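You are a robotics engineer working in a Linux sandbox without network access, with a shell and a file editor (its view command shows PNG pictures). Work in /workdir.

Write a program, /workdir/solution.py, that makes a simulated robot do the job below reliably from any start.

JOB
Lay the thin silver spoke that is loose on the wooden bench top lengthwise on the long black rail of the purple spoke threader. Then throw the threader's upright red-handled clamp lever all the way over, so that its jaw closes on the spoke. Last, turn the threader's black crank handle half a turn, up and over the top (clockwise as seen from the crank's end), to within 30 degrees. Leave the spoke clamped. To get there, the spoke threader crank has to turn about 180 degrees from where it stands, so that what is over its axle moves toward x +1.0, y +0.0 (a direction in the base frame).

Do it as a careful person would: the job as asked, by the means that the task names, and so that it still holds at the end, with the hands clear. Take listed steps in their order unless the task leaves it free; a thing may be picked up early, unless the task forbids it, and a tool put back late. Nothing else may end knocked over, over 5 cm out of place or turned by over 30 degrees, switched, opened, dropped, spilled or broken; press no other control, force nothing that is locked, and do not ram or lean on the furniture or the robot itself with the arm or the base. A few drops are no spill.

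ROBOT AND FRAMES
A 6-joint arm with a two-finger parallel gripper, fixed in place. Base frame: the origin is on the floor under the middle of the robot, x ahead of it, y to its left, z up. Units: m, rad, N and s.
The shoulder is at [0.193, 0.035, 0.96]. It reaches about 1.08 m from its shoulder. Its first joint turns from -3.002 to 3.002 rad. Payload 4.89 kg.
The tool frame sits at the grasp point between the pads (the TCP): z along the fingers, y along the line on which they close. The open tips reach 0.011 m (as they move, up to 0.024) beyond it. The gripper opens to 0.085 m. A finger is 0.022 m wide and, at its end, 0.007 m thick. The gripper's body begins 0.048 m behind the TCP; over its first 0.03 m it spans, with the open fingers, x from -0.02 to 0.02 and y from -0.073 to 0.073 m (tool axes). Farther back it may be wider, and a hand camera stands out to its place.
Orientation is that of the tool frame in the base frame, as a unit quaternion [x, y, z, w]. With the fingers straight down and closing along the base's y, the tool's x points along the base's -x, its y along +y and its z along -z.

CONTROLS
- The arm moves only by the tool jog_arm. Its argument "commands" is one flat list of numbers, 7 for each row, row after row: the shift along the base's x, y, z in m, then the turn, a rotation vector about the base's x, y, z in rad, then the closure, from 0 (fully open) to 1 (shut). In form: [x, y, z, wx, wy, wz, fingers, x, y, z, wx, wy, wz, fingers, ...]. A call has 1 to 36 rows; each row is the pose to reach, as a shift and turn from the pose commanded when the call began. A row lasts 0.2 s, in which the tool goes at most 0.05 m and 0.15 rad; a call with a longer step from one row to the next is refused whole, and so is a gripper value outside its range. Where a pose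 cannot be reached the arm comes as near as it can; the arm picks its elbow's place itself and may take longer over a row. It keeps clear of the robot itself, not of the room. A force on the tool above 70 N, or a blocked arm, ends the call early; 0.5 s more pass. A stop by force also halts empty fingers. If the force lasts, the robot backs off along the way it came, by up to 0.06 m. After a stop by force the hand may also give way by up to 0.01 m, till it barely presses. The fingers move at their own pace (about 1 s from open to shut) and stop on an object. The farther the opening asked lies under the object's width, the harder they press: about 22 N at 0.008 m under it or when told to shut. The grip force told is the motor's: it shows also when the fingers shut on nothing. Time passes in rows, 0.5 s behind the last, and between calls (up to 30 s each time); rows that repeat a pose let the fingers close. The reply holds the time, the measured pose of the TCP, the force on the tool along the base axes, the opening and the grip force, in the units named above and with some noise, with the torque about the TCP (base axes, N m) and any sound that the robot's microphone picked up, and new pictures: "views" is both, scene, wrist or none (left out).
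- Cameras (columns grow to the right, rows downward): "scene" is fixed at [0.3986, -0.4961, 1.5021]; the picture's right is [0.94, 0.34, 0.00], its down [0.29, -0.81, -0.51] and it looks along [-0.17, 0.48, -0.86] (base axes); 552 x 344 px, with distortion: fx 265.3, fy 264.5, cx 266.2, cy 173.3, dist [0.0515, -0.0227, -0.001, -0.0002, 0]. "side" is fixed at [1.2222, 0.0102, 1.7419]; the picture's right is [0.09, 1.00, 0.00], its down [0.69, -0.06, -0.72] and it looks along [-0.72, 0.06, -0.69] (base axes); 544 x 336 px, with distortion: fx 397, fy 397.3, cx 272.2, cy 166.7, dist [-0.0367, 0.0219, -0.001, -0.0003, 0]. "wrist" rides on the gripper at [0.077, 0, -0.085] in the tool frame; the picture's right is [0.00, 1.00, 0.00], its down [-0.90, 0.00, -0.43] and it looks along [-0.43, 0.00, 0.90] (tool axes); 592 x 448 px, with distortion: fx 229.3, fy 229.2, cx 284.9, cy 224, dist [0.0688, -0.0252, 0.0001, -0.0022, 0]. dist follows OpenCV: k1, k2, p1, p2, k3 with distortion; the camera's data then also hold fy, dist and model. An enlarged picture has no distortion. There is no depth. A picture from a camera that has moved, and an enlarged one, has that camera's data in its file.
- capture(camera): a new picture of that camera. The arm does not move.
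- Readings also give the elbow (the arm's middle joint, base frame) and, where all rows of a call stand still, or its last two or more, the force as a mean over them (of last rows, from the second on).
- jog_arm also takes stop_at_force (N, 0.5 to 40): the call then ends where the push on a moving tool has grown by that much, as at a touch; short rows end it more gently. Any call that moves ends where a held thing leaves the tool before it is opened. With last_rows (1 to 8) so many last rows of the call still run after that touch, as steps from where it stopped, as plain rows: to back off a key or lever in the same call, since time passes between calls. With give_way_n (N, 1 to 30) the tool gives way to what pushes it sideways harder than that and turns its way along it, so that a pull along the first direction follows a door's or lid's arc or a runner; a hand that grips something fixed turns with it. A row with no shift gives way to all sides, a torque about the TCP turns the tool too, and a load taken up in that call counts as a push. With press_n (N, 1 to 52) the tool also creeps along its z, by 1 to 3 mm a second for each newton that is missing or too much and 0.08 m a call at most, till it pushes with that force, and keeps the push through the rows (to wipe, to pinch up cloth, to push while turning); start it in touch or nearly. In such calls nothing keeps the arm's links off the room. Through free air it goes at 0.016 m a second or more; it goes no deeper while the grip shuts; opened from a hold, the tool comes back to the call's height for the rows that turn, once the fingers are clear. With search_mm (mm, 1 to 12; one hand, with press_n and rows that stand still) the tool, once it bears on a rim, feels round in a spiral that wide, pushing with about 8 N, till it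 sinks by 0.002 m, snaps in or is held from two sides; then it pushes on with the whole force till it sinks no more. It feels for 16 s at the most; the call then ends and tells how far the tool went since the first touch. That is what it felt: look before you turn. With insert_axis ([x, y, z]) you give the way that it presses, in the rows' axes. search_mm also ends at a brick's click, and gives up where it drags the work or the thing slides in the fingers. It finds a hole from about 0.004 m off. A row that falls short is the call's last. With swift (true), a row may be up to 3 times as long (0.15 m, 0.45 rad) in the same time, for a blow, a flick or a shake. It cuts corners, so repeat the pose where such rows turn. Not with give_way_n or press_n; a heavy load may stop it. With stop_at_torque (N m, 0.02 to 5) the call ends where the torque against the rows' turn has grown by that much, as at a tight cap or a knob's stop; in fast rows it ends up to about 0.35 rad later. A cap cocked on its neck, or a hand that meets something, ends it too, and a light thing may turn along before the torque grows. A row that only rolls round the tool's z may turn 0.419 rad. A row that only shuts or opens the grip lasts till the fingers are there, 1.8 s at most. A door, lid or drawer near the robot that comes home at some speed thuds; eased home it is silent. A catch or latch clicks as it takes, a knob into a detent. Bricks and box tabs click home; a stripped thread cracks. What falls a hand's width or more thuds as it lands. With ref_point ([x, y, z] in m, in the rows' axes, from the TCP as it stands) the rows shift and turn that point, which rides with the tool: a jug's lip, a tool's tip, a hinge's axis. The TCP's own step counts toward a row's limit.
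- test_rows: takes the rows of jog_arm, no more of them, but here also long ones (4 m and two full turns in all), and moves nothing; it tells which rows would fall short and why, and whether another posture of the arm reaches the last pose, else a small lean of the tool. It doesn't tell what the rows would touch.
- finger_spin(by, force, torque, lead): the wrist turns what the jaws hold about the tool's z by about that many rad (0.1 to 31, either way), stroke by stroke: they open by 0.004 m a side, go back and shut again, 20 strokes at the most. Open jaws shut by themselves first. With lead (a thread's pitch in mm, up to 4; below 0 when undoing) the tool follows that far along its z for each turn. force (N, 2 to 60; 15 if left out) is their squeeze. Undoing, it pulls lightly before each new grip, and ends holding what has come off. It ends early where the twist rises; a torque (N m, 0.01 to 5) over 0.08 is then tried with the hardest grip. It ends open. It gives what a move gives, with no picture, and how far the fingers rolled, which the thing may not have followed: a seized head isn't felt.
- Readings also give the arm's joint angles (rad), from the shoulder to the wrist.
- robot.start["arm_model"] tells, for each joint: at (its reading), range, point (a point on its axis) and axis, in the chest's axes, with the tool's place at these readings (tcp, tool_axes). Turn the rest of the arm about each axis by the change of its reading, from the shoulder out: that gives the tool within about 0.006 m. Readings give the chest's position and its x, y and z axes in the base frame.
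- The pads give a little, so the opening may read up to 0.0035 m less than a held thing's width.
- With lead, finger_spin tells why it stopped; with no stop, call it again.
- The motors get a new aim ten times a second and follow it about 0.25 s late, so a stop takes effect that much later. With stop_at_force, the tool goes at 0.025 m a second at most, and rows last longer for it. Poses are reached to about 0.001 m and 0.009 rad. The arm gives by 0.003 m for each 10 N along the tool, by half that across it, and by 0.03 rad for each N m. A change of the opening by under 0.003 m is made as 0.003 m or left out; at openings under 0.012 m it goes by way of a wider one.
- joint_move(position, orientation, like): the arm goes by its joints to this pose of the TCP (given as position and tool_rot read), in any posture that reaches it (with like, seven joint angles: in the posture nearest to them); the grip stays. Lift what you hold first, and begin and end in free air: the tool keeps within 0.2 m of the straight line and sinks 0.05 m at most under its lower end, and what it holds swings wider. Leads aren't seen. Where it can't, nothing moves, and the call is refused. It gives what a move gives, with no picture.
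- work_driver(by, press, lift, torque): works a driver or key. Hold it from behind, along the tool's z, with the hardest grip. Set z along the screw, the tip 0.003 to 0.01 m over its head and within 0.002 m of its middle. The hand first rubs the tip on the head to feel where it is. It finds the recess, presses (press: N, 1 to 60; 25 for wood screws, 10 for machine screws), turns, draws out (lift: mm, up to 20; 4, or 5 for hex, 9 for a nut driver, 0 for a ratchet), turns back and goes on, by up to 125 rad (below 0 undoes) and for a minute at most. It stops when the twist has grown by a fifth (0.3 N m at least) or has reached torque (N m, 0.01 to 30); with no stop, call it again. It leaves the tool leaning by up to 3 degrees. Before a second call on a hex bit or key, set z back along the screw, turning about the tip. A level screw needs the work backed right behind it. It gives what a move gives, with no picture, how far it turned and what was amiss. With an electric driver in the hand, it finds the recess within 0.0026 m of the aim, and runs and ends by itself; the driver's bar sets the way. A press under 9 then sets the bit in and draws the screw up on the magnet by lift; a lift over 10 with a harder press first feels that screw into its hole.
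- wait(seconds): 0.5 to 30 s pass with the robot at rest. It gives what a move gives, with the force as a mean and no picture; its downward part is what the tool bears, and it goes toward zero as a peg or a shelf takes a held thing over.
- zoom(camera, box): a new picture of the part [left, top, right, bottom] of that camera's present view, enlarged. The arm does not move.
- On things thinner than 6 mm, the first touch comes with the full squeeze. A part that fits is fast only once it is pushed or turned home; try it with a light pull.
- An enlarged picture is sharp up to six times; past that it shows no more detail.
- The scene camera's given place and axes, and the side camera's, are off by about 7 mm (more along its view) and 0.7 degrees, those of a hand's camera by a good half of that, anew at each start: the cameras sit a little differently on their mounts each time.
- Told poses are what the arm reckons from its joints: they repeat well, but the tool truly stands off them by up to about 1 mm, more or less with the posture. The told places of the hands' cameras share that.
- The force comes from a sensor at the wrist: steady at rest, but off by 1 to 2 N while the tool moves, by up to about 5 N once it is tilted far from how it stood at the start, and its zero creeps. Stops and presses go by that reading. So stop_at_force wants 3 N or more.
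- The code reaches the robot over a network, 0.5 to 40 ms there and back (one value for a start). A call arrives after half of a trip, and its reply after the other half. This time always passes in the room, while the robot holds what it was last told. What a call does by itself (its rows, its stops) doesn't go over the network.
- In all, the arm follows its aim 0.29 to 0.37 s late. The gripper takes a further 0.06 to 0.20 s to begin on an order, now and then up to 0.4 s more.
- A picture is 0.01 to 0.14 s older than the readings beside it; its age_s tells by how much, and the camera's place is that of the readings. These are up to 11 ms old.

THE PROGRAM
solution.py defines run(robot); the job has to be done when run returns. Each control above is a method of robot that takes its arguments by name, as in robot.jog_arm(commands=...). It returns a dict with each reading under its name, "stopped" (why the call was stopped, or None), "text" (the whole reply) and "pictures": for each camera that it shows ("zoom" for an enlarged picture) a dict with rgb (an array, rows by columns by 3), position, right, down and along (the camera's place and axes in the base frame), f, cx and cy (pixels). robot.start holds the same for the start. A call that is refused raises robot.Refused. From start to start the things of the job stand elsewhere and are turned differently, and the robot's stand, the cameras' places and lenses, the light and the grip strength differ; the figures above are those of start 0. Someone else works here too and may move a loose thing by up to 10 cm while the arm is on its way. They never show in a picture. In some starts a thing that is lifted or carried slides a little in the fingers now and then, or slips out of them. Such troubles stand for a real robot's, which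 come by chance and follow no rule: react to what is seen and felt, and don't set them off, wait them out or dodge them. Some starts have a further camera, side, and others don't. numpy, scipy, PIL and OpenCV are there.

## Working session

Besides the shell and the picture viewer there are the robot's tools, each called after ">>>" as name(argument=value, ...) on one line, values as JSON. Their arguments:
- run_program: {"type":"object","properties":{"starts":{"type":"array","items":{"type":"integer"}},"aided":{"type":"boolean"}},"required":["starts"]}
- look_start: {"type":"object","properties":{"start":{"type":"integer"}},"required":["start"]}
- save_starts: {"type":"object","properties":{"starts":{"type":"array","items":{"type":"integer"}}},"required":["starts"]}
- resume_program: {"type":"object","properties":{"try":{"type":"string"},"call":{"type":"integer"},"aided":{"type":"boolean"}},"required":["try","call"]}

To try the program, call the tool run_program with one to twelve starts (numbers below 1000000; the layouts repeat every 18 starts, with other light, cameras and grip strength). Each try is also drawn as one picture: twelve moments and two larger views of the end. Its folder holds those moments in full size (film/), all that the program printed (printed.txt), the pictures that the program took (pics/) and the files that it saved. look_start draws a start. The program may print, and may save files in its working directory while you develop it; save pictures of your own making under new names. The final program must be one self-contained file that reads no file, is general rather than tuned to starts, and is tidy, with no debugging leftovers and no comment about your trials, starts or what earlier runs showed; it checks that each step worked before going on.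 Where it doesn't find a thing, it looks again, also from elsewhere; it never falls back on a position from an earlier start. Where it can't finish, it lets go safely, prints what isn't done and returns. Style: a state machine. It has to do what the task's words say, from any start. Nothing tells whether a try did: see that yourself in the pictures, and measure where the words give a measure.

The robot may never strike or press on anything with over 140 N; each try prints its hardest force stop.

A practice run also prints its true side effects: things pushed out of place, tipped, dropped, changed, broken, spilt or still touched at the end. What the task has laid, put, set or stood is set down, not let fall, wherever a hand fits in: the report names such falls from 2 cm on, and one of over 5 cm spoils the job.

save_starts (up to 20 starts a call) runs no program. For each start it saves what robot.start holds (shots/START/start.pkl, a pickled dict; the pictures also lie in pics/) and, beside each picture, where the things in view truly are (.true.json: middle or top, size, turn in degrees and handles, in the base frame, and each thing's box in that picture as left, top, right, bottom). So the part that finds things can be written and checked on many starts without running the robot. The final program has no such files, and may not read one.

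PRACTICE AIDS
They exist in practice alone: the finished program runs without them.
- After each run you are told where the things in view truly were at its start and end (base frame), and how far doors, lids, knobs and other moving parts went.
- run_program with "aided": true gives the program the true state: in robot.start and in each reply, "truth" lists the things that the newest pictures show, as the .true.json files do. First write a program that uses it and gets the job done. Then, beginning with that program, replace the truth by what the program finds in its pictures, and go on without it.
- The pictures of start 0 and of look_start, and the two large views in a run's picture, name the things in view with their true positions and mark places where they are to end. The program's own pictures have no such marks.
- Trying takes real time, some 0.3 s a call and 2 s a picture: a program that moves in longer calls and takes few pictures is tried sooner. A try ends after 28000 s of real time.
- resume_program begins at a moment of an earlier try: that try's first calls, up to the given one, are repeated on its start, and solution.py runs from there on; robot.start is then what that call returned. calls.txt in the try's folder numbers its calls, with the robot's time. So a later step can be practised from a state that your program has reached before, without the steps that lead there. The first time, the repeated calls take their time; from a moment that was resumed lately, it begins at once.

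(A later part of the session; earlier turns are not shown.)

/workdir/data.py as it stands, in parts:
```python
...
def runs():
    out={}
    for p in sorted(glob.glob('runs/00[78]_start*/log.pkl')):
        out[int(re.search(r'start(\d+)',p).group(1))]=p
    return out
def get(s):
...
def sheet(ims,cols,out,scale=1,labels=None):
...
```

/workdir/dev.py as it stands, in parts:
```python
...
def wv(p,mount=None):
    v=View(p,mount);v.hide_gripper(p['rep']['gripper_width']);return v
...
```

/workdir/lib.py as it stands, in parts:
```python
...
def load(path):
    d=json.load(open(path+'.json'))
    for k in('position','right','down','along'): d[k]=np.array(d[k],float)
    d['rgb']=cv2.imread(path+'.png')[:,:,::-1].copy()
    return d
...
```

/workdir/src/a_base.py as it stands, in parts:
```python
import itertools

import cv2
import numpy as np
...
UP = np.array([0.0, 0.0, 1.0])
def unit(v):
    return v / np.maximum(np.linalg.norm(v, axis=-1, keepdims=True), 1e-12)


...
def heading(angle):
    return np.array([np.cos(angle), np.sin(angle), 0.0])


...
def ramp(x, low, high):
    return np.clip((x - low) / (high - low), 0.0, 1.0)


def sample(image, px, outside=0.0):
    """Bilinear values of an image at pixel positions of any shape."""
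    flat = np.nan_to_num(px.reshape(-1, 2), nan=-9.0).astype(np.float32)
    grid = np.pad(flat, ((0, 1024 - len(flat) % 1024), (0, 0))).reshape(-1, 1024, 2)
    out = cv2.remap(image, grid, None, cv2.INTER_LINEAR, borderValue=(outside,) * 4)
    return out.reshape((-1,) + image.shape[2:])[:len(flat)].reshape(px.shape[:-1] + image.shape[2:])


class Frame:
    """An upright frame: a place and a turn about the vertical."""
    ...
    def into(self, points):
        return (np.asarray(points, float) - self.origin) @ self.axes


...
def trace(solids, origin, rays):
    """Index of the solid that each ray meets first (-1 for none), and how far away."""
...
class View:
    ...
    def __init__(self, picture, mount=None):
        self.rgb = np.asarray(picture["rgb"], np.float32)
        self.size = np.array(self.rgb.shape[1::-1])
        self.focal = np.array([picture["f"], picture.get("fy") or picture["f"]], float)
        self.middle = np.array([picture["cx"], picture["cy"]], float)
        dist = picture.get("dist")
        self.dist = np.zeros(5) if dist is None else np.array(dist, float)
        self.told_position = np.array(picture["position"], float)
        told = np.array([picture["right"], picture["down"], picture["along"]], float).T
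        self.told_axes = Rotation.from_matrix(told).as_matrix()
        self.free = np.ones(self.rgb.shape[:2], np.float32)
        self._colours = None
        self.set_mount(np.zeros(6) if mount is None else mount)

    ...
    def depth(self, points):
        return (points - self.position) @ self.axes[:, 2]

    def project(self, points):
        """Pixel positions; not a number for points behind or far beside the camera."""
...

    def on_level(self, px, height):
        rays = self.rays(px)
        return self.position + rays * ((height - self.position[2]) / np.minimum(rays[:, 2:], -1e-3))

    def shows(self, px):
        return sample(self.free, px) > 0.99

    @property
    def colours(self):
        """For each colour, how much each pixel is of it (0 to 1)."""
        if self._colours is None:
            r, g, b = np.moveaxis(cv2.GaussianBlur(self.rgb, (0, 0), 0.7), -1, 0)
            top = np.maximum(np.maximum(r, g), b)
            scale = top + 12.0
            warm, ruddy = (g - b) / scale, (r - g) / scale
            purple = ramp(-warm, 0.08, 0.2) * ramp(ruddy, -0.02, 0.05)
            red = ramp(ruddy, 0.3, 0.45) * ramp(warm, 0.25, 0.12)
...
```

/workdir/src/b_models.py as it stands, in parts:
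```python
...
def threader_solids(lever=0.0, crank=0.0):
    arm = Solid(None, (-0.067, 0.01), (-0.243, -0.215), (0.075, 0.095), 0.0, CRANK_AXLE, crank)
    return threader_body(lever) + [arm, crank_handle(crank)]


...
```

```bash
cd /workdir && cat src/b_models.py && cat dev.py data.py t3.py
```

```text
# --- Shapes, each in its own frame with the origin on the bench top -------------------------------

SPOKE_LENGTH = 0.283
SPOKE_MIDDLE = 0.002            # height of a lying spoke's axis over what it lies on

# Threader: x points from the jaw to the lever, y along the rail away from the crank.
RAIL_TOP = 0.06
RAIL_SIDES = (-0.0145, 0.016)   # the open edge and the foot of the fence
RAIL_ROOM = (-0.149, 0.152)     # the face of the die and the face of the end stop
LEVER_PIVOT = np.array([0.04, -0.08, 0.06])
LEVER_THROW = np.radians(60)
LEVER_RADIUS = 0.0078
JAW_TRAVEL = 0.034
CRANK_AXLE = np.array([0.0, -0.273, 0.085])     # on the axle, level with the middle of the handle
CRANK_RADIUS = 0.06
HANDLE_RADIUS = 0.0113


def lever_handle(angle):
    x, y, r = LEVER_PIVOT[0], LEVER_PIVOT[1], LEVER_RADIUS
    return Solid("red", (x - r, x + r), (y - r, y + r), (0.088, 0.144), r, LEVER_PIVOT, angle)


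def crank_handle(angle):
    z, r = CRANK_AXLE[2], HANDLE_RADIUS
    return Solid("black", (-CRANK_RADIUS - r, -CRANK_RADIUS + r), (-0.300, -0.245), (z - r, z + r), r,
                 CRANK_AXLE, angle)


def threader_body(lever=0.0):
    jaw = JAW_TRAVEL * lever / LEVER_THROW
    return [
        Solid("purple", (-0.04, 0.04), (-0.22, 0.17), (0.0, 0.0175), 0.004),
        Solid("purple", (-0.0347, 0.0347), (-0.2145, -0.155), (0.01, 0.111), 0.005),
        Solid("black", (RAIL_SIDES[0], 0.0302), (-0.116, RAIL_ROOM[1]), (0.01, RAIL_TOP)),
        Solid("black", (RAIL_SIDES[1], 0.0302), (-0.116, RAIL_ROOM[1]), (0.05, 0.0645)),
        Solid("black", (-0.0155, 0.03), (RAIL_ROOM[1], 0.16), (0.015, 0.07)),
        Solid("black", (-0.0395, -0.016), (-0.0974, -0.0626), (0.015, 0.061)),
        Solid(None, (-0.036 + jaw, -0.02 + jaw), (-0.095, -0.065), (0.06, 0.07)),
        Solid(None, (0.002, 0.026), (-0.159, RAIL_ROOM[0]), (0.05, 0.074)),
        Solid(None, (0.033, 0.047), (-0.088, -0.072), (0.053, 0.09), 0.0, LEVER_PIVOT, lever),
        lever_handle(lever),
    ]


def threader_solids(lever=0.0, crank=0.0):
    arm = Solid(None, (-0.067, 0.01), (-0.243, -0.215), (0.075, 0.095), 0.0, CRANK_AXLE, crank)
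    return threader_body(lever) + [arm, crank_handle(crank)]


GAUGE_SOLIDS = [
    Solid("grey", (-0.065, 0.065), (-0.07, 0.07), (0.0, 0.016), 0.002),
    Solid(None, (0.01, 0.05), (-0.016, 0.016), (0.0, 0.17)),
    Solid(None, (-0.06, -0.035), (0.043, 0.067), (0.0, 0.14)),
    Solid("red", (-0.099, -0.079), (0.045, 0.065), (0.085, 0.105), 0.008),
    Solid(None, (-0.08, 0.0), (0.05, 0.06), (0.09, 0.10)),
    Solid(None, (-0.04, 0.0), (-0.043, -0.027), (0.142, 0.158)),
    Disc((-0.075, -0.05), 0.075, 0.17, 0.036),
    Disc((-0.005, 0.012), 0.0, 0.15, 0.082),
]

STAND_SOLIDS = [
    Solid("black", (-0.13, 0.13), (-0.17, 0.17), (0.0, 0.025), 0.003),
    Solid(None, (-0.105, -0.055), (-0.025, 0.025), (0.0, 0.45)),
    Solid(None, (0.055, 0.105), (-0.025, 0.025), (0.0, 0.45)),
    Disc((-0.016, 0.016), 0.0, 0.42, 0.32),
    Disc((-0.04, 0.04), 0.0, 0.42, 0.18),
]


def patch(xs, ys, z, counts):
    """A level grid of points."""
    x, y = np.meshgrid(np.linspace(*xs, counts[0]), np.linspace(*ys, counts[1]))
    return np.c_[x.ravel(), y.ravel(), np.full(x.size, z)]


# What each thing looks like from above: groups of points, with their colour and weight.
THREADER_MARKS = [
    ("purple", 2.0, patch((-0.02, 0.02), (-0.2, -0.17), 0.11, (3, 3))),
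    ("black", 2.0, patch((-0.003, 0.018), (-0.05, 0.14), 0.06, (2, 10))),
    ("purple", 1.0, np.r_[patch((-0.03, -0.03), (-0.04, 0.16), 0.017, (1, 8)),
                          patch((-0.02, 0.02), (-0.135, -0.135), 0.017, (3, 1))]),
    ("red", 1.0, np.array([[0.04, -0.08, 0.11], [0.04, -0.08, 0.13]])),
    ("wood", 1.0, np.r_[patch((-0.065, 0.085), (-0.15, 0.15), 0.0, (2, 6)),
                        patch((-0.02, 0.02), (0.22, 0.22), 0.0, (2, 1))]),
]
GAUGE_MARKS = [
    ("grey", 3.0, patch((-0.05, 0.05), (-0.055, 0.055), 0.016, (4, 4))),
    ("red", 1.0, np.array([[-0.089, 0.055, 0.095]])),
    ("red", 1.0, np.array([[-0.005, 0.0, 0.15]])),
    ("wood", 2.0, np.r_[patch((-0.09, -0.09), (-0.06, 0.06), 0.0, (1, 4)),
                        patch((-0.05, 0.05), (-0.095, 0.095), 0.0, (3, 2))]),
]
STAND_MARKS = [
    ("black", 3.0, patch((-0.115, 0.115), (-0.155, 0.155), 0.025, (6, 7))),
    ("yellow", 1.5, np.array([[x, 0.0, z] for x in (-0.09, 0.09) for z in (0.06, 0.11)])),
    ("wood", 2.0, np.r_[patch((-0.16, 0.16), (-0.15, 0.15), 0.0, (2, 6)),
                        patch((-0.11, 0.11), (-0.2, 0.2), 0.0, (5, 2))]),
]


# --- Finding the shapes in pictures ---------------------------------------------------------------

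def locate(marks, views, level, half_width=1.5, step=0.01):
    """The frame on the given level at which the marks agree best with the views, and that score (0 to 1)."""
    ticks = np.arange(-half_width, half_width + step / 2, step)
    grid = np.stack(np.meshgrid(ticks, ticks, indexing="ij"), -1)
    layers = {}
    for colour, _, points in marks:
        for z in set(points[:, 2]):
            plane = np.dstack([grid, np.full(grid.shape[:2], level + z)])
            agreed, seen = np.zeros((2,) + grid.shape[:2], np.float32)
            for view in views:
                px = view.project(plane)
                weight = view.shows(px) / np.linalg.norm(plane - view.position, axis=-1)
                agreed += weight * sample(view.colours[colour], px)
                seen += weight
            layers[colour, z] = cv2.GaussianBlur(agreed / (seen + 0.2), (0, 0), 0.6)
    rim = int(0.26 / step)
    size = len(ticks) - 2 * rim
    best, found = -1.0, None
    for yaw in np.radians(np.arange(-180, 180, 3)):
        score = np.zeros((size, size), np.float32)
        for colour, weight, points in marks:
            shifts = np.round(points @ turn(UP, yaw).T / step).astype(int) + rim
            for (i, j, _), z in zip(shifts, points[:, 2]):
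                score += np.float32(weight / len(points)) * layers[colour, z][i:i + size, j:j + size]
        i, j = np.unravel_index(score.argmax(), score.shape)
        if score[i, j] > best:
            best, found = float(score[i, j]), Frame([ticks[i + rim], ticks[j + rim], level], yaw)
    return found, best / sum(weight for _, weight, _ in marks)


def outline(view, frame, solids):
    """Points on the visible outlines of the coloured solids: place, direction, outward side and colour."""
    eye = frame.into(view.position)
    parts = []
    for index, solid in enumerate(solids):
        if solid.colour:
            points, runs = solid.edges(0.004)
            for sign in (-1, 1):
                side = sign * unit(np.cross(runs, points - eye))
                rim = points + side * solid.rounding
                step = 0.003 * unit(rim - eye)
                grazes = np.minimum(solid.distance(rim + step), solid.distance(rim - step)) > -2e-5
                keep = grazes & view.shows(view.project(frame.out(rim)))
                parts.append(np.c_[rim, runs, side, np.full(len(rim), index)][keep])
    parts = np.vstack(parts)
    rim, side, index = parts[:, :3], parts[:, 6:9], parts[:, 9].astype(int)
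    inner, _ = trace(solids, eye, unit(rim - 0.0012 * side - eye))
    outer, reach = trace(solids, eye, unit(rim + 0.002 * side - eye))
    colours = np.array([s.colour or "other" for s in solids] + ["none"])
    behind = (outer < 0) | (reach > np.linalg.norm(rim - eye, axis=1) + 0.002)
    keep = (inner == index) & behind & (colours[outer] != colours[index]) & (colours[outer] != "other")
    return rim[keep], parts[keep, 3:6], side[keep], colours[index[keep]]


def match_outline(view, frame, solids, span):
    """Pairs outline points with the edges that the picture shows within `span` of them."""
    rim, runs, side, colours = outline(view, frame, solids)
    px = view.project(frame.out(rim))
    along = unit(view.project(frame.out(rim + 0.001 * runs)) - px)
    normal = along[:, ::-1] * [1, -1]
    normal *= np.sign(((view.project(frame.out(rim + 0.001 * side)) - px) * normal).sum(1, keepdims=True))
    reach = int(span * view.focal[0] / np.linalg.norm(view.position - frame.origin)) + 2
    line = px[:, None] + normal[:, None] * np.arange(-reach - 3, reach + 4)[:, None]
    profile = sum(sample(view.rgb, line + along[:, None] * shift) for shift in (-1.5, 0, 1.5)) / 3
    own = np.zeros(line.shape[:2])
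    for colour in set(colours):
        own[colours == colour] = sample(view.colours[colour], line[colours == colour])
    slope = np.linalg.norm(profile[:, 2:] - profile[:, :-2], axis=2)
    before, here, after = slope[:, 1:-3], slope[:, 2:-2], slope[:, 3:-1]
    merit = here * np.maximum(own[:, :-6] - own[:, 6:], 0) * (here >= before) * (here >= after)
    pick = np.arange(len(px)), merit.argmax(1)
    bend = np.minimum(before[pick] - 2 * here[pick] + after[pick], -1e-6)
    offset = pick[1] - reach + 0.5 * (before[pick] - after[pick]) / bend
    good = (merit[pick] > 10) & view.shows(line).all(1)
    return rim[good], normal[good], (px + normal * offset[:, None])[good], len(good)


def fit(solids, frame, views, calibrate=False):
    """Refines a frame by the outlines in the views; with `calibrate` also its height and the camera's mount.

    Returns the frame, the mount and the share of the outline that the pictures bear out.
    """
    slack = np.array([0.05, 0.05, 0.2] + [0.03, 0.003, 0.003, 0.004, 0.005, 0.005, 0.005] * calibrate)
    start = frame

    def posed(x):
        if calibrate:
            for view in views:
                view.set_mount(x[4:])
        return Frame(start.origin + [x[0], x[1], x[3] if calibrate else 0.0], start.yaw + x[2])

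    def misfit(x, pairs):
        now = posed(x)
        errors = [((view.project(now.out(rim)) - found) * normal).sum(1)
                  for view, (rim, normal, found, _) in zip(views, pairs)]
        return np.nan_to_num(np.concatenate(errors), nan=50.0)

    x = np.zeros(len(slack))
    for span in (0.025, 0.015, 0.008, 0.004, 0.002, 0.002):
        pairs = [match_outline(view, posed(x), solids, span) for view in views]

        def weighed(x):
            errors = misfit(x, pairs) / (span * 300)
            return np.r_[np.sign(errors) * np.sqrt(np.log1p(errors ** 2)) / 3, x / slack]

        x = least_squares(weighed, x, x_scale=slack, max_nfev=30).x
    share = (np.abs(misfit(x, pairs)) < 1.5).sum() / max(sum(pair[3] for pair in pairs), 50)
    return posed(x), x[4:], share
import glob,pickle,time,sys
for f in sorted(glob.glob('/workdir/src/*.py')): exec(compile(open(f).read(),f,'exec'))
from data import *
np.set_printoptions(precision=4,suppress=True,linewidth=160)
def wv(p,mount=None):
    v=View(p,mount);v.hide_gripper(p['rep']['gripper_width']);return v
def true_frame(D):
    t=D['truth']['spoke threader rail'];return Frame([*t['top'][:2],0.9],np.radians(t['yaw']+90))
def err(F,T): return np.round(np.r_[T.into(F.origin)*1000,np.degrees(wrap(F.yaw-T.yaw))],1)
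import pickle,glob,numpy as np,re
def runs():
    out={}
    for p in sorted(glob.glob('runs/00[78]_start*/log.pkl')):
        out[int(re.search(r'start(\d+)',p).group(1))]=p
    return out
def get(s):
    log=pickle.load(open(runs()[s],'rb'))
    D={};last=None;k=0
    for tag,r in log:
        if tag=='zoom': D[f'{last}z{k}']=dict(r['pictures']['zoom'],rep=D[last]['rep']);k+=1
        elif tag=='start':
            for c,v in r['pictures'].items(): D[c]=dict(v,rep=r)
            D['truth']={t['name']:t for t in r['truth']}
        elif r.get('pictures'):
            D[tag]=dict(r['pictures']['wrist'],rep=r);last=tag;k=0
    return D
def sheet(ims,cols,out,scale=1,labels=None):
    import cv2
    ims=[cv2.resize(np.ascontiguousarray(i if i.ndim==3 else np.dstack([i]*3)),None,fx=scale,fy=scale,interpolation=cv2.INTER_AREA) for i in ims]
    if labels:
        for i,l in zip(ims,labels): cv2.putText(i,str(l),(4,14),0,0.45,(0,255,0),1)
    H=max(i.shape[0] for i in ims);W=max(i.shape[1] for i in ims)
    ims=[np.pad(i,((0,H-i.shape[0]),(0,W-i.shape[1]),(0,0))) for i in ims]
    while len(ims)%cols: ims.append(np.zeros((H,W,3),np.uint8))
    cv2.imwrite(out,np.vstack([np.hstack(ims[i:i+cols]) for i in range(0,len(ims),cols)])[:,:,::-1])
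from dev import *
out={}
for s in runs():
    D=get(s);T=true_frame(D);t=time.time()
    vs=[View(D['scene']),wv(D['wrist'])]
    F,sc=locate(THREADER_MARKS,vs,0.9)
    F1,sc1=locate(THREADER_MARKS,vs[:1],0.9)
    t1=time.time()
    cv=[wv(D[k]) for k in('A','B','C','Az0','Bz0','Cz0')]
    F2,m,sh=fit(threader_solids(),F,cv,True);t2=time.time()
    sv=[wv(D[k],m) for k in('A','S0','S32','S64')]
    G,gs=locate(GAUGE_MARKS,sv+vs[:1],F2.origin[2]);S,ss=locate(STAND_MARKS,sv+vs[:1],F2.origin[2])
    G2,_,g2=fit(GAUGE_SOLIDS,G,sv);S2,_,s2=fit(STAND_SOLIDS,S,sv)
    print(s,err(F,T),f'{sc:.2f} {sc1:.2f}',err(F2,T),f'{sh:.2f} | G',err(G,T),f'{gs:.2f}',err(G2,T),f'{g2:.2f} | S',err(S,T),f'{ss:.2f}',err(S2,T),f'{s2:.2f} {t1-t:.1f} {t2-t1:.1f}',flush=True)
    out[s]=[(f.origin,f.yaw) for f in(F2,G2,S2)],m
pickle.dump(out,open('frames.pkl','wb'))
```

```bash
cd /workdir && cat exp3.py; echo ------; cat runs/003_start3/solution.py | tail -80; ls runs
```

```text
import numpy as np, pickle
from scipy.spatial.transform import Rotation as Rot
np.set_printoptions(precision=4,suppress=True)
def run(robot):
    S=dict(r=robot.start,g=0.0)
    log=[]
    def note(r,tag):
        S['r']=r; log.append((tag,r))
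        tr={t['name']:t for t in r.get('truth',[])} if isinstance(r.get('truth'),list) else {}
        print(tag,r['time'],r['position'],'F',r['ft_force'],'T',r['ft_torque'],'w',r['gripper_width'],r['grasp_force'],bool(r['stopped']),{k[-5:]:(v.get('now'),) if 'now' in v else (v.get('centre'),v.get('yaw'),v.get('tilt')) for k,v in tr.items() if k[-5:] in('spoke','lever','crank','p jaw')})
        return r
    def path(poses,g=None,views='none',hold=2,tag='',**kw):
        if g is not None: S['g']=g
        p0=np.array(S['r']['position']);R0=Rot.from_quat(S['r']['tool_rot'])
        rows=[];pp,Rp=p0,R0
        for p,R in poses:
            p=np.array(p,float);d=p-pp;w=(R*Rp.inv()).as_rotvec()
            n=int(max(np.linalg.norm(d)/0.035,np.linalg.norm(w)/0.13))+1
            for i in range(1,n+1):
                rows.append(list(pp+d*i/n-p0)+list((Rot.from_rotvec(w*i/n)*Rp*R0.inv()).as_rotvec())+[S['g']])
            pp,Rp=p,R
        rows+=[rows[-1]]*hold
        return note(robot.jog_arm(commands=[float(x) for r in rows for x in r],views=views,**kw),tag)
    def go(p,R,**kw): return path([(p,R)],**kw)
    def grip(g,views='none',tag='grip'):
        S['g']=g
        return note(robot.jog_arm(commands=[0,0,0,0,0,0,g]*3,views=views),tag)
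    def down(yaw,tilt=0):
        return Rot.from_euler('z',yaw,degrees=True)*Rot.from_euler('y',tilt,degrees=True)*Rot.from_quat([0,1,0,0])
    def zoom(box,c='wrist'):
        r=robot.zoom(camera=c,box=box); log.append(('zoom',r))
    T={t['name']:t for t in robot.start['truth']}
    def spoke():
        for t in S['r'].get('truth',[]):
            T[t['name']]=t
        sp=T['blank spoke'];c=np.array(sp['centre']);yaw=sp['yaw'];d=np.array([np.cos(np.radians(yaw)),np.sin(np.radians(yaw)),0])
        if yaw>140: yaw-=360
        return c,yaw,d
    O=np.array(T['spoke threader rail']['top'])
    go([.45,.15,1.2],down(0),g=0.65,views='both')
    c,yaw,d=spoke()
    def turn(p,yaw,**kw):
        y0=S.get('yaw',0);p0=np.array(S['r']['position']);n=int(abs(yaw-y0)/60)+1
        S['yaw']=yaw
        return path([(p0+(np.array(p)-p0)*i/n,down(y0+(yaw-y0)*i/n)) for i in range(1,n+1)],**kw)
    for k in range(8):
        for z in (1.04,0.95,0.94):
            p=c-d*0.04
            turn([p[0],p[1],z],yaw,g=0.65,views='wrist',tag='hover')
            c,yaw,d=spoke()
        R=down(yaw);p=c-d*0.04
        r=go([p[0],p[1],0.90],R,stop_at_force=4,hold=0,tag='touch')
        p=np.array(r['position'])
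        go(p+[0,0,0.0011],R)
        r=grip(1.0,views='wrist')
        ok=True
        for q,y in (([p[0],p[1],0.96],yaw),([O[0]-0.11,O[1]+0.4,0.96],-90),([O[0]-0.11,O[1]+0.04,0.96],-90),([O[0]-0.11,O[1]+0.04,1.01],-90),([O[0],O[1]+0.04,1.01],-90),([O[0],O[1]+0.04,0.992],-90)):
            r=turn(q,y,views='wrist',tag='carry')
            if r['gripper_width']<0.001: ok=False;break
        if ok: break
        print(r['text'].split('\n')[-2:])
        go(np.array(r['position'])+[0,0,0.1],Rot.from_quat(r['tool_rot']),g=0.65,views='both',tag='lost')
        x=Rot.from_quat(r['tool_rot']).apply([1,0,0]);y=np.degrees(np.arctan2(-x[1],-x[0]));S['yaw']=y
        c,yaw,d=spoke()
    R=down(-90)
    zoom([185,0,385,150])
    r=go([O[0],O[1]+0.04,0.975],R,stop_at_force=3,hold=0,views='wrist',tag='touch')
    z=r['position'][2]
    go([O[0],O[1]+0.04,z+0.001],R)
    grip(0.88,views='wrist')
    go([O[0],O[1]+0.05,1.1],R,views='both',tag='up')
    zoom([148,112,444,336])
    # lever
    piv=np.array(T['spoke clamp lever']['pivot'])
    R=down(-90)
    go(piv+[-0.03,0,0.15],R,g=1.0,views='wrist')
    def tip(a):
        a=np.radians(a);e=np.array([np.sin(a),0,np.cos(a)]);n=np.array([np.cos(a),0,-np.sin(a)])
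        return piv+e*0.062-n*0.008+[-0.007,0,0.024]
    go(tip(-10),R,views='wrist')
    for a in (0,20,40,50,60,63):
        r=go(tip(a),R,stop_at_force=25,views='wrist',tag=f'lever{a}')
        if r['stopped']: break
    go(np.array(r['position'])+[-0.01,0,0.03],R,views='wrist')
    go(piv+[-0.03,0,0.15],R,g=0.4,views='both')
    zoom([148,112,444,336])
    go(O+[0,0,0.15],down(0),g=0,views='wrist')
    zoom([40,112,336,336]);zoom([256,112,552,336])
    pickle.dump(log,open('log.pkl','wb'))
------
        rows=[];pp,Rp=p0,R0
        for p,R in poses:
            p=np.array(p,float);d=p-pp;w=(R*Rp.inv()).as_rotvec()
            n=int(max(np.linalg.norm(d)/0.035,np.linalg.norm(w)/0.13))+1
            for i in range(1,n+1):
                rows.append(list(pp+d*i/n-p0)+list((Rot.from_rotvec(w*i/n)*Rp*R0.inv()).as_rotvec())+[S['g']])
            pp,Rp=p,R
        rows+=[rows[-1]]*hold
        return note(robot.jog_arm(commands=[float(x) for r in rows for x in r],views=views,**kw),tag)
    def go(p,R,**kw): return path([(p,R)],**kw)
    def grip(g,views='none',tag='grip'):
        S['g']=g
        return note(robot.jog_arm(commands=[0,0,0,0,0,0,g]*3,views=views),tag)
    def down(yaw,tilt=0):
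        return Rot.from_euler('z',yaw,degrees=True)*Rot.from_euler('y',tilt,degrees=True)*Rot.from_quat([0,1,0,0])
    def zoom(box,c='wrist'):
        r=robot.zoom(camera=c,box=box); log.append(('zoom',r))
    print(type(robot.start['truth']),robot.start['truth'])
    T={t['name']:t for t in robot.start['truth']}
    sp=T['blank spoke'];c=np.array(sp['centre']);yaw=sp['yaw'];d=np.array([np.cos(np.radians(yaw)),np.sin(np.radians(yaw)),0])
    O=np.array(T['spoke threader rail']['top'])
    R=down(0)
    go([.45,.15,1.2],R)
    for g in (0,0.5,0.65,0.76,0.88,1.0):
        go([.45,.15,0.94],R,g=g,hold=6,tag='above')
        r=go([.45,.15,0.905],R,stop_at_force=4,hold=0,tag=f'touch{g}')
        r=note(robot.wait(seconds=0.5),'wait')
    go([.45,.15,1.05],R,g=0.76)
    R=down(yaw);p=c-d*0.05
    go([p[0],p[1],1.05],R,views='wrist')
    go([p[0],p[1],0.94],R,views='wrist')
    r=go([p[0],p[1],0.91],R,stop_at_force=4,hold=0,tag='touch')
    z=r['position'][2]
    go([p[0],p[1],z+0.0025],R,views='wrist')
    grip(1.0,views='wrist')
    go([p[0],p[1],1.02],R,views='both',tag='lift')
    zoom([185,0,385,150])
    zoom([185,150,385,300])
    R=down(-90)
    go([O[0],O[1]+0.05,1.06],R,views='both',tag='over')
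    go([O[0],O[1]+0.05,1.0],R,views='both',tag='over')
    zoom([185,0,385,150])
    r=go([O[0],O[1]+0.05,0.975],R,stop_at_force=3,hold=0,views='wrist',tag='touch')
    z=r['position'][2]
    go([O[0],O[1]+0.05,z+0.001],R)
    grip(0.88,views='wrist')
    go([O[0],O[1]+0.05,1.1],R,views='both',tag='up')
    zoom([148,112,444,336])
    # lever
    piv=np.array(T['spoke clamp lever']['pivot'])
    R=down(-90)
    go(piv+[-0.03,0,0.15],R,g=1.0,views='wrist')
    def tip(a):
        a=np.radians(a);e=np.array([np.sin(a),0,np.cos(a)]);n=np.array([np.cos(a),0,-np.sin(a)])
        return piv+e*0.062-n*0.008+[-0.007,0,0.024]
    go(tip(-10),R,views='wrist')
    for a in range(0,70,5):
        r=go(tip(a),R,stop_at_force=25,views='wrist',tag=f'lever{a}')
        if r['stopped']: break
    go(np.array(r['position'])+[-0.01,0,0.03],R,views='wrist')
    go(piv+[-0.03,0,0.15],R,g=0.4,views='both')
    zoom([148,112,444,336])
    # crank
    cp=np.array(T['spoke threader crank']['pivot']);cp[1]-=0.058
    def H(a):
        a=np.radians(a);return cp+0.06*np.array([-np.cos(a),0,np.sin(a)])
    def RR(t): return Rot.from_euler('y',t,degrees=True)*down(90)
    go(cp+[0,0,0.17],down(0));go(cp+[0,0,0.17],down(90),views='both')
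    for a0 in (0,60,120):
        R=RR(-30);zt=R.apply([0,0,1])
        go(H(a0)-zt*0.07,R,g=0.4,views='wrist')
        go(H(a0)-zt*0.005,R,views='wrist',stop_at_force=10)
        grip(1.0,views='wrist')
        for k in range(0,60,20):
            path([(H(a0+a)-RR(a-30).apply([0,0,.005]),RR(a-30)) for a in range(k+5,k+21,5)],views='wrist',tag=f'crank{a0+k+20}')
        grip(0.4,views='wrist')
        R=RR(30);zt=R.apply([0,0,1])
        go(H(a0+60)-zt*0.07,R,views='both')
    go(cp+[0,0,0.2],down(90),views='both')
    pickle.dump(log,open('log.pkl','wb'))
002_start0
003_start3
004_start3
005_start5
005_start9
006_start15
006_start5
007_start18
007_start21
007_start22
007_start23
007_start24
007_start25
007_start26
007_start27
008_start28
008_start29
008_start30
008_start31
008_start32
008_start33
008_start35
```

View /workdir/start0/pics/000_side.png

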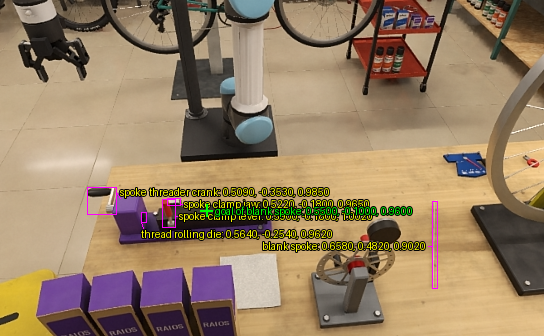

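```bash
cd /workdir && cat > t4.py <<'E'
from dev import *
D=get(29)
ks=['S0','S32','S64']
ims=[D[k]['rgb'] for k in ks]+[D['S32z%d'%i]['rgb'] for i in range(4)]+[D['A']['rgb'],D['scene']['rgb']]
sheet(ims,3,'v/a.png')
print(D['S0']['rep'].keys())
import pickle
st=pickle.load(open(runs()[29],'rb'))[0][1]
print(st['arm_model'])
print({k:v for k,v in st.items() if k not in('pictures','truth','arm_model','text')})
print(D['truth']['blank spoke'])
E
python t4.py
```

```text
dict_keys(['stopped', 'text', 'time', 'position', 'tool_rot', 'ft_force', 'mean force', 'ft_torque', 'gripper_width', 'grasp_force', 'joint angles', 'elbow', "joints allow a turn about the tool's z of", 'chest position', 'chest axes', 'truth', 'pictures'])
{'at': [-1.99264, -0.05236, 0.0, 1.39242, 1.34094, 1.57097, -1.99247], 'range': [[-2.96706, 2.96706], [-1.65806, 1.95477], [0.0, 0.0], [0.03491, 2.86234], [-1.15192, 4.76475], [-2.96706, 2.96706], [-3.05433, 3.05433]], 'point': [[0.06, 0.0, 0.0], [0.1859, -0.0565, 0.0], [0.1859, -0.0565, 0.0], [0.0755, 0.0174, 0.4244], [-0.0808, -0.3307, 0.5141], [0.0351, -0.3827, 0.5141], [-0.0059, -0.474, 0.4142]], 'axis': [[0.0, 0.0, 1.0], [0.9123, -0.4095, 0.0], [0.0, 0.0, 0.0], [0.9123, -0.4095, 0.0], [-0.9123, 0.4095, 0.0], [0.4095, 0.9123, -0.0009], [-0.0005, -0.0008, -1.0]], 'slides': [False, False, False, False, False, False, False], 'tcp': [-0.006, -0.4741, 0.2721], 'tool_axes': [[-1.0, 0.0002, 0.0005], [0.0002, 1.0, -0.0008], [-0.0005, -0.0008, -1.0]]}
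{'stopped': None, 'time': 0.0, 'position': [-0.0062, -0.474, 1.232], 'tool_rot': [0.0, 1.0, 0.0, 0.0], 'ft_force': [0.0, 0.0, 0.0], 'ft_torque': [0.0, 0.0, 0.0], 'gripper_width': 0.0853, 'grasp_force': 0.1, 'joint angles': [-1.993, -0.052, 0.0, 1.393, 1.34, 1.571, -1.993], 'elbow': [0.0761, 0.017, 1.3842], 'chest position': [0.0002, -0.0001, 0.9601], 'chest axes': [[1.0, -0.0002, 0.0], [0.0002, 1.0, 0.0], [0.0, 0.0, 1.0]]}
{'name': 'blank spoke', 'centre': [0.742, -0.234, 0.902], 'size': [0.283, 0.003, 0.004], 'yaw': -149.0, 'tilt': 0, 'foot_top_z': [0.9, 0.904]}
```

View /workdir/v/a.png

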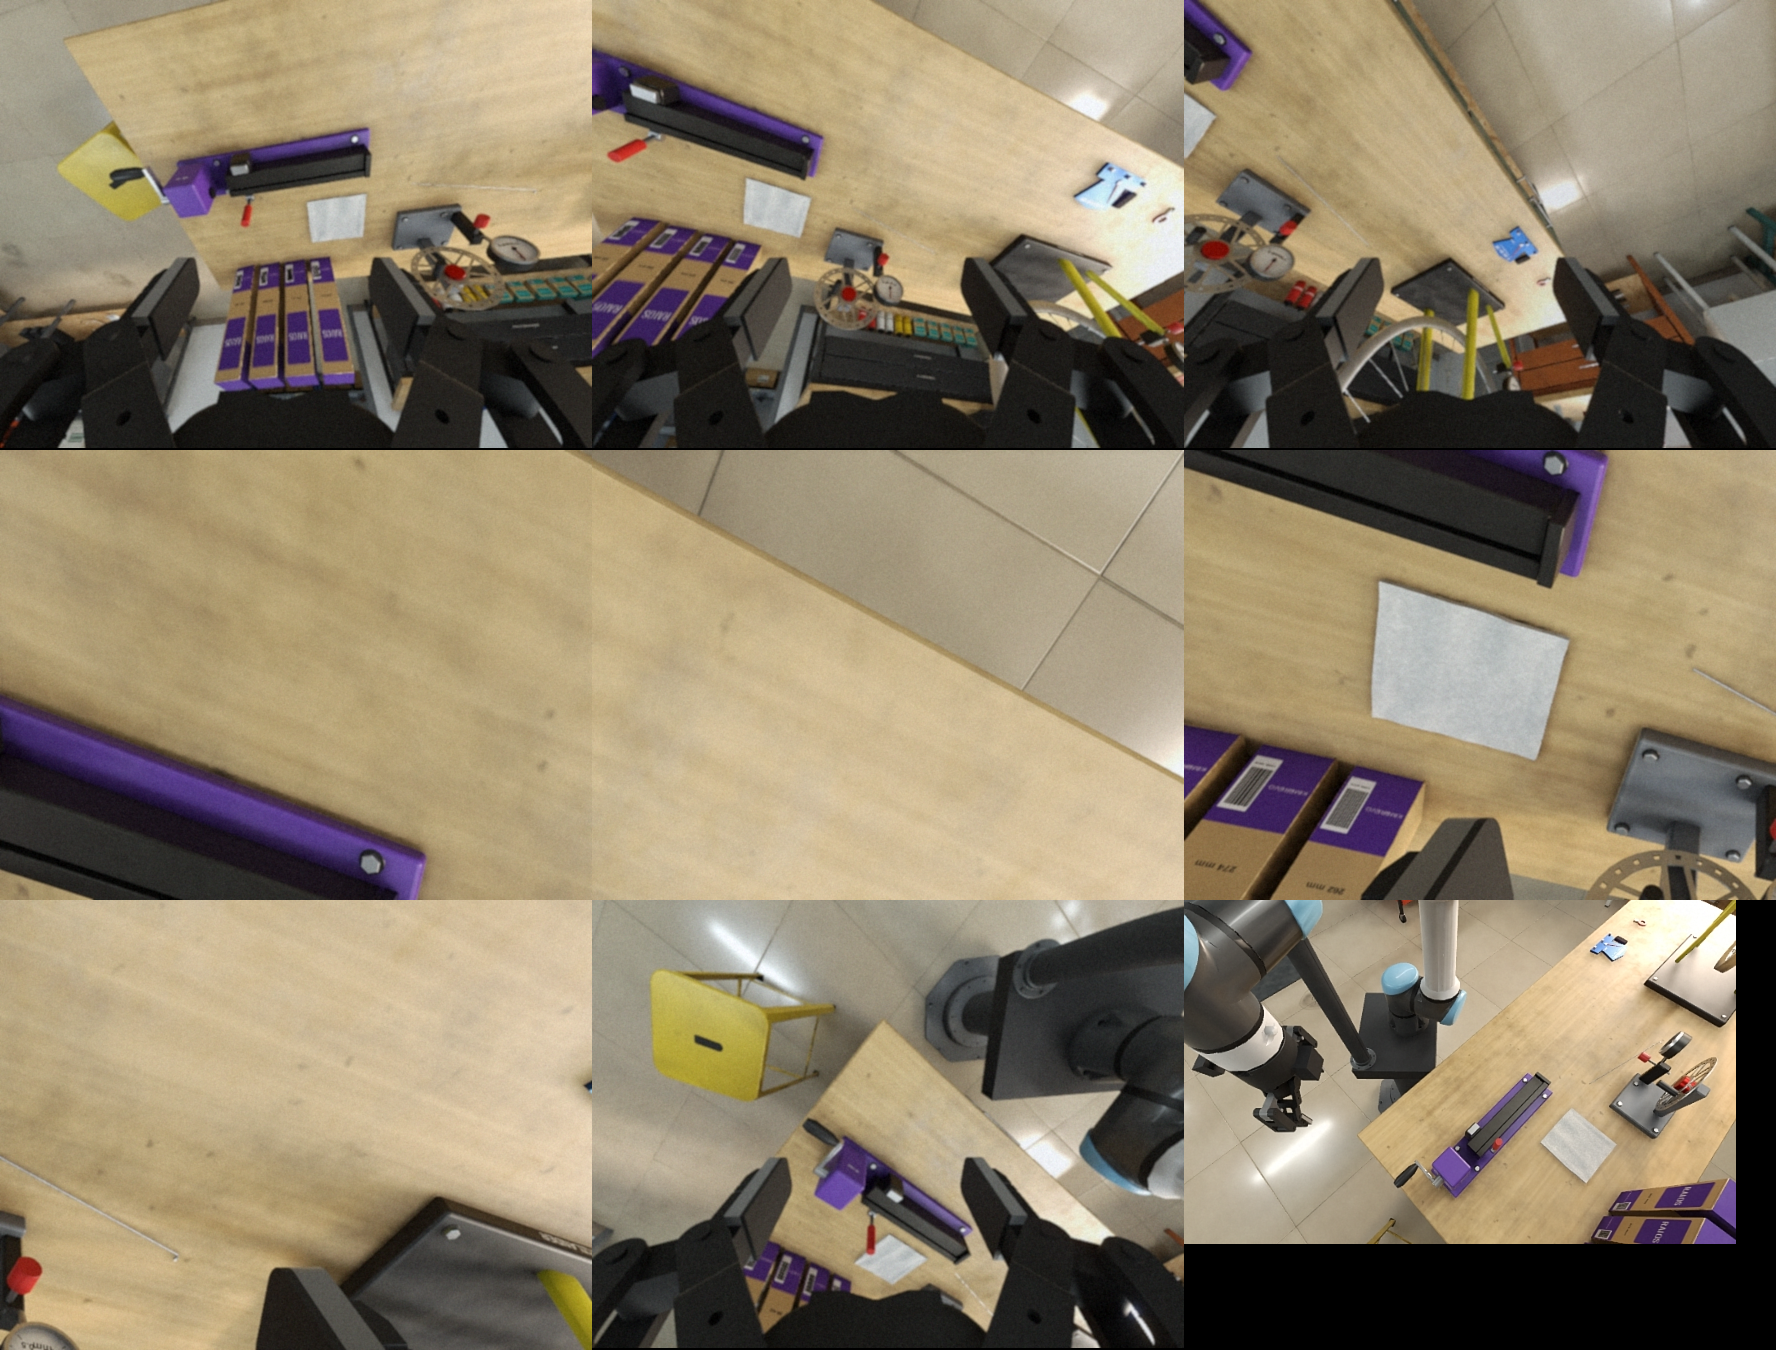

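```bash
cd /workdir && cat > src/c_spoke.py <<'E'


# --- Finding the spoke ----------------------------------------------------------------------------

class Sighting:
    """A thin silver line, as seen from one place and drawn on one level."""

    def __init__(self, eye, ends, closed, score, hook):
        self.eye = eye
        self.ends = ends
        self.closed = closed        # for each end: the line is seen to stop there, and isn't just hidden
        self.score = score          # the length that clearly shows, less its gaps
        self.hook = hook            # for each end: how much silver lies beside it


class Chart:
    """How silvery a level looks from one camera place, one cell to the millimetre."""

    CELL = 0.001
    FLANK = 4.5                     # cells from a line's middle to the ground beside it

    def __init__(self, views, centre, half_width, hidden=None):
        self.eye = views[0].position
        self.corner = centre - [half_width, half_width, 0.0]
        ticks = np.arange(0.0, 2 * half_width, self.CELL, dtype=np.float32)
        cells = np.stack(np.broadcast_arrays(ticks, ticks[:, None], np.float32(0)), -1) + self.corner
        self.silver, self.usable = np.zeros((2,) + cells.shape[:2], np.float32)
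        coarse = cells[2::4, 2::4]
        for view in sorted(views, key=lambda v: v.focal[0]):
            px = cv2.resize(view.project(coarse - [self.CELL / 2, self.CELL / 2, 0]).astype(np.float32),
                            None, fx=4, fy=4)[:len(ticks), :len(ticks)]
            shown = view.shows(px)
            self.silver[shown] = sample(view.silver, px[shown])
            self.usable[shown] = view.depth(cells[shown]) / view.focal[0] < 0.0025
        if hidden is not None:
            covered = hidden(self.eye, coarse).astype(np.float32)
            self.usable *= cv2.resize(covered, None, fx=4, fy=4)[:len(ticks), :len(ticks)] < 0.01
        ground = cv2.medianBlur(np.uint8(np.clip(self.silver * 200, 0, 255)), 15) / 200
        self.usable *= ground < 0.4
        self.usable = cv2.erode(self.usable, np.ones((9, 9)))
        self.silver = cv2.GaussianBlur(self.silver, (0, 0), 0.7)

    def lines(self, count=12):
        """Straight lines that many thin ridges lie on, each as a point and a direction in cells."""
        smooth = cv2.GaussianBlur(self.silver, (0, 0), 1.3)
        xx, yy, xy = (cv2.Sobel(smooth, cv2.CV_32F, *order) / 4 for order in ((2, 0), (0, 2), (1, 1)))
        xx, yy, xy = (cv2.GaussianBlur(h, (0, 0), 1.0) for h in (xx, yy, xy))
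        spread = np.hypot(xx - yy, 2 * xy)
        y, x = np.nonzero((xx + yy < 0) & (spread > 0.006) & (self.usable > 0))
        across = 0.5 * np.arctan2(-2 * xy[y, x], (yy - xx)[y, x])
        points, normals = np.c_[x, y].astype(float), np.c_[np.cos(across), np.sin(across)]
        weights = ramp(self.ridge(points, normals), 0.04, 0.15)
        points, across, weights = points[weights > 0], across[weights > 0], weights[weights > 0]
        middle = len(self.silver) / 2
        angles = np.radians(np.arange(0, 180, 0.5))
        for _ in range(count):
            best = (0.0, None, None)
            for angle in angles:
                near = np.abs(np.sin(across - angle)) < 0.2
                offsets = (points[near] - middle) @ [np.cos(angle), np.sin(angle)] + 2 * middle
                votes = np.convolve(np.bincount(np.round(offsets).astype(int), weights[near], 3), [1, 1, 1], "same")
                if votes.max() > best[0]:
                    best = (votes.max(), angle, votes.argmax() - 2 * middle)
            if best[0] < 25:
                return
            normal = heading(best[1])[:2]
            yield middle + normal * best[2], normal[::-1] * [-1, 1]
            rest = np.abs((points - middle) @ normal - best[2]) > 3
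            points, across, weights = points[rest], across[rest], weights[rest]

    def ridge(self, points, normals):
        """By how much the points are more silvery than the ground on both sides of them."""
        left, right = (sample(self.silver, points + side * self.FLANK * normals) for side in (-1, 1))
        return sample(self.silver, points) - np.maximum(left, right)

    def follow(self, point, run):
        """The stretch of a line along which the ridge shows."""
        steps = np.arange(-len(self.silver), len(self.silver)) * 1.0
        shifts = np.arange(-2, 2.1, 0.5)
        for _ in range(3):
            normal = run[::-1] * [1, -1]
            line = point + steps[:, None] * run
            strip = ndimage.uniform_filter1d(self.ridge(line[:, None] + shifts[:, None] * normal, normal), 5, 0)
            usable = sample(self.usable, line) > 0.99
            shows = ramp(strip[:, 2:-2].max(1), 0.04, 0.1) * usable
            total = np.r_[0.0, np.cumsum(np.where(usable, shows - 0.5, -0.05))]
            last = int((total - np.minimum.accumulate(total)).argmax())
            first = int(total[:last + 1].argmin())
            if last - first < 20:
                return None
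            part = slice(first, last)
            slope, shift = np.polyfit(steps[part], shifts[strip[part].argmax(1)], 1, w=shows[part] + 1e-3)
            point, run = point + shift * normal, unit(run + slope * normal)
        ends = point + (steps[[first, last - 1]] + [1.0, -1.0])[:, None] * run
        closed = [usable[max(first - 6, 0):first].all(), usable[last:last + 6].all()]
        hook = [self.beside(end, run * way) for end, way in zip(ends, (-1, 1))]
        ends = np.c_[ends * self.CELL, np.zeros(2)] + self.corner
        return Sighting(self.eye, ends, np.array(closed), 2 * (total[last] - total[first]) * self.CELL, np.array(hook))

    def beside(self, end, outward):
        """How much more silvery one side of a line's end is than the other."""
        along, across = np.meshgrid(np.arange(-5.0, 6.0), np.arange(3.0, 7.0))
        sides = [sample(self.silver, end + along[..., None] * outward + across[..., None] * outward[::-1] * [s, -s])
                 for s in (-1, 1)]
        return float(ndimage.uniform_filter1d(np.abs((sides[0] - sides[1]).mean(0)), 3).max())

    def sightings(self):
        """All silver lines that aren't too long for the spoke, the clearest first."""
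        found = [self.follow(*line) for line in self.lines()]
        found = [s for s in found if s and np.linalg.norm(s.ends[1] - s.ends[0]) < 1.4 * SPOKE_LENGTH]
        return sorted(found, key=lambda s: -s.score)
E
python - <<'E'
import re
p='/workdir/src/a_base.py';s=open(p).read()
s=s.replace("import itertools\n","import itertools\nfrom functools import cached_property\n")
s=s.replace("        self._colours = None\n","")
i=s.index("    @property\n    def colours")
s=s[:i]+'''    @cached_property
    def colours(self):
        """For each colour, how much each pixel is of it (0 to 1)."""
        r, g, b = np.moveaxis(cv2.GaussianBlur(self.rgb, (0, 0), 0.7), -1, 0)
        top = np.maximum(np.maximum(r, g), b)
        scale = top + 12.0
        warm, ruddy = (g - b) / scale, (r - g) / scale
        purple = ramp(-warm, 0.08, 0.2) * ramp(ruddy, -0.02, 0.05)
        red = ramp(ruddy, 0.3, 0.45) * ramp(warm, 0.25, 0.12)
        plain = ramp(np.maximum(np.abs(warm), np.abs(ruddy)), 0.17, 0.1)
        wood = (ramp(warm, 0.09, 0.15) * ramp(warm, 0.44, 0.36) * ramp(ruddy, 0.32, 0.25)
                * ramp(ruddy, -0.08, -0.03) * ramp(top, 70, 110))
        return {
            "purple": purple,
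            "red": red,
            "black": ramp(top, 150, 100) * np.maximum(plain, ramp(top, 60, 40)) * (1 - purple),
            "grey": plain * ramp(top, 50, 80) * ramp(top, 225, 190) * ramp(warm, 0.08, 0.03),
            "yellow": ramp(warm, 0.38, 0.5) * ramp(ruddy, 0.2, 0.12),
            "wood": np.maximum(wood, ramp(np.minimum(r, g), 238, 248) * ramp(warm, 0.02, 0.06)),
        }

    @cached_property
    def silver(self):
        """Near 0 on wood and on dark things, and near 1 on a light grey."""
        r, g, b = np.moveaxis(self.rgb, -1, 0)
        wood = (self.colours["wood"] > 0.9) & (self.free > 0)
        light, blue = (np.median(r[wood]), np.median(b[wood])) if wood.sum() > 2000 else (200.0, 120.0)
        return (np.minimum(g, b) - np.maximum(r - b, 0) * blue / (light - blue)) / light
'''
open(p,'w').write(s)
E
cat > t5.py <<'E'
from dev import *
FR=pickle.load(open('frames.pkl','rb'))
def hider(fr):
    Fs=[Frame(*f) for f in fr]
    def hidden(eye,pts):
        out=np.zeros(pts.shape[:2],bool)
        sub=pts[::2,::2].reshape(-1,3)
        m=np.zeros(len(sub),bool)
        for F,sol in zip(Fs,(threader_solids(),GAUGE_SOLIDS,STAND_SOLIDS)):
            e=F.into(eye);met,_=trace(sol,e,unit(F.into(sub)-e));m|=met>=0
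        return cv2.resize(m.reshape(pts[::2,::2].shape[:2]).astype(np.uint8),pts.shape[1::-1],interpolation=0)
    return hidden
ims=[]
for s in [int(a) for a in sys.argv[1:]] or runs():
    D=get(s);fr,m=FR[s];sp=D['truth']['blank spoke'];c=np.array(sp['centre']);d=heading(np.radians(sp['yaw']))
    for k in('S0','S32','S64'):
        t=time.time()
        vs=[wv(D[j],m) for j in D if j.startswith(k)]
        cen=vs[0].on_level(vs[0].middle-[0,60],fr[0][0][2]+0.002)[0]
        ch=Chart(vs,cen,0.5);t1=time.time()
        S=ch.sightings()
        o=''
        for x in S[:3]:
            e=x.ends-c;lat=e@np.cross(UP,d);al=e@d
            ok=np.abs(lat).max()<0.015
            o+=f" | {x.score:.3f} "+(f"OK {np.round(al*1000)} {np.round(lat*1000)} {x.closed*1} {np.round(x.hook,2)}" if ok else 'x')
        print(s,k,f'{t1-t:.1f} {time.time()-t1:.1f}',o,flush=True)
        if len(sys.argv)>1:
            im=np.dstack([np.uint8(np.clip(ch.silver*400+60,0,255))]*3);im[...,0]=np.where(ch.usable>0,im[...,0],0);im=np.ascontiguousarray(im)
            for x in S[:3]:
                for e in x.ends: cv2.circle(im,tuple(np.int32((e-ch.corner)[:2]*1000).tolist()),8,(255,0,0),1)
            ims.append(im)
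if ims: sheet(ims,3,'v/a.png',0.62)
E
python t5.py 29 18
```

```text
29 S0 0.3 0.5  | 0.278 OK [-134.  141.] [-2. -1.] [0 1] [0.12 0.04] | 0.074 x | 0.047 x
29 S32 0.2 0.4  | 0.282 OK [-140.  140.] [-1. -1.] [1 1] [0.53 0.06] | 0.096 x | 0.058 x
29 S64 0.2 0.4  | 0.284 OK [-140.  141.] [ 0. -0.] [1 1] [0.33 0.05] | 0.098 x | 0.054 x
18 S0 0.2 0.5  | 0.108 x | 0.058 x | 0.047 x
18 S32 0.2 0.5  | 0.283 OK [ 139. -142.] [3. 1.] [1 1] [0.05 0.29] | 0.142 x | 0.075 x
18 S64 0.2 0.5  | 0.285 OK [ 142. -141.] [5. 3.] [1 1] [0.02 0.36] | 0.120 x | 0.088 x
```

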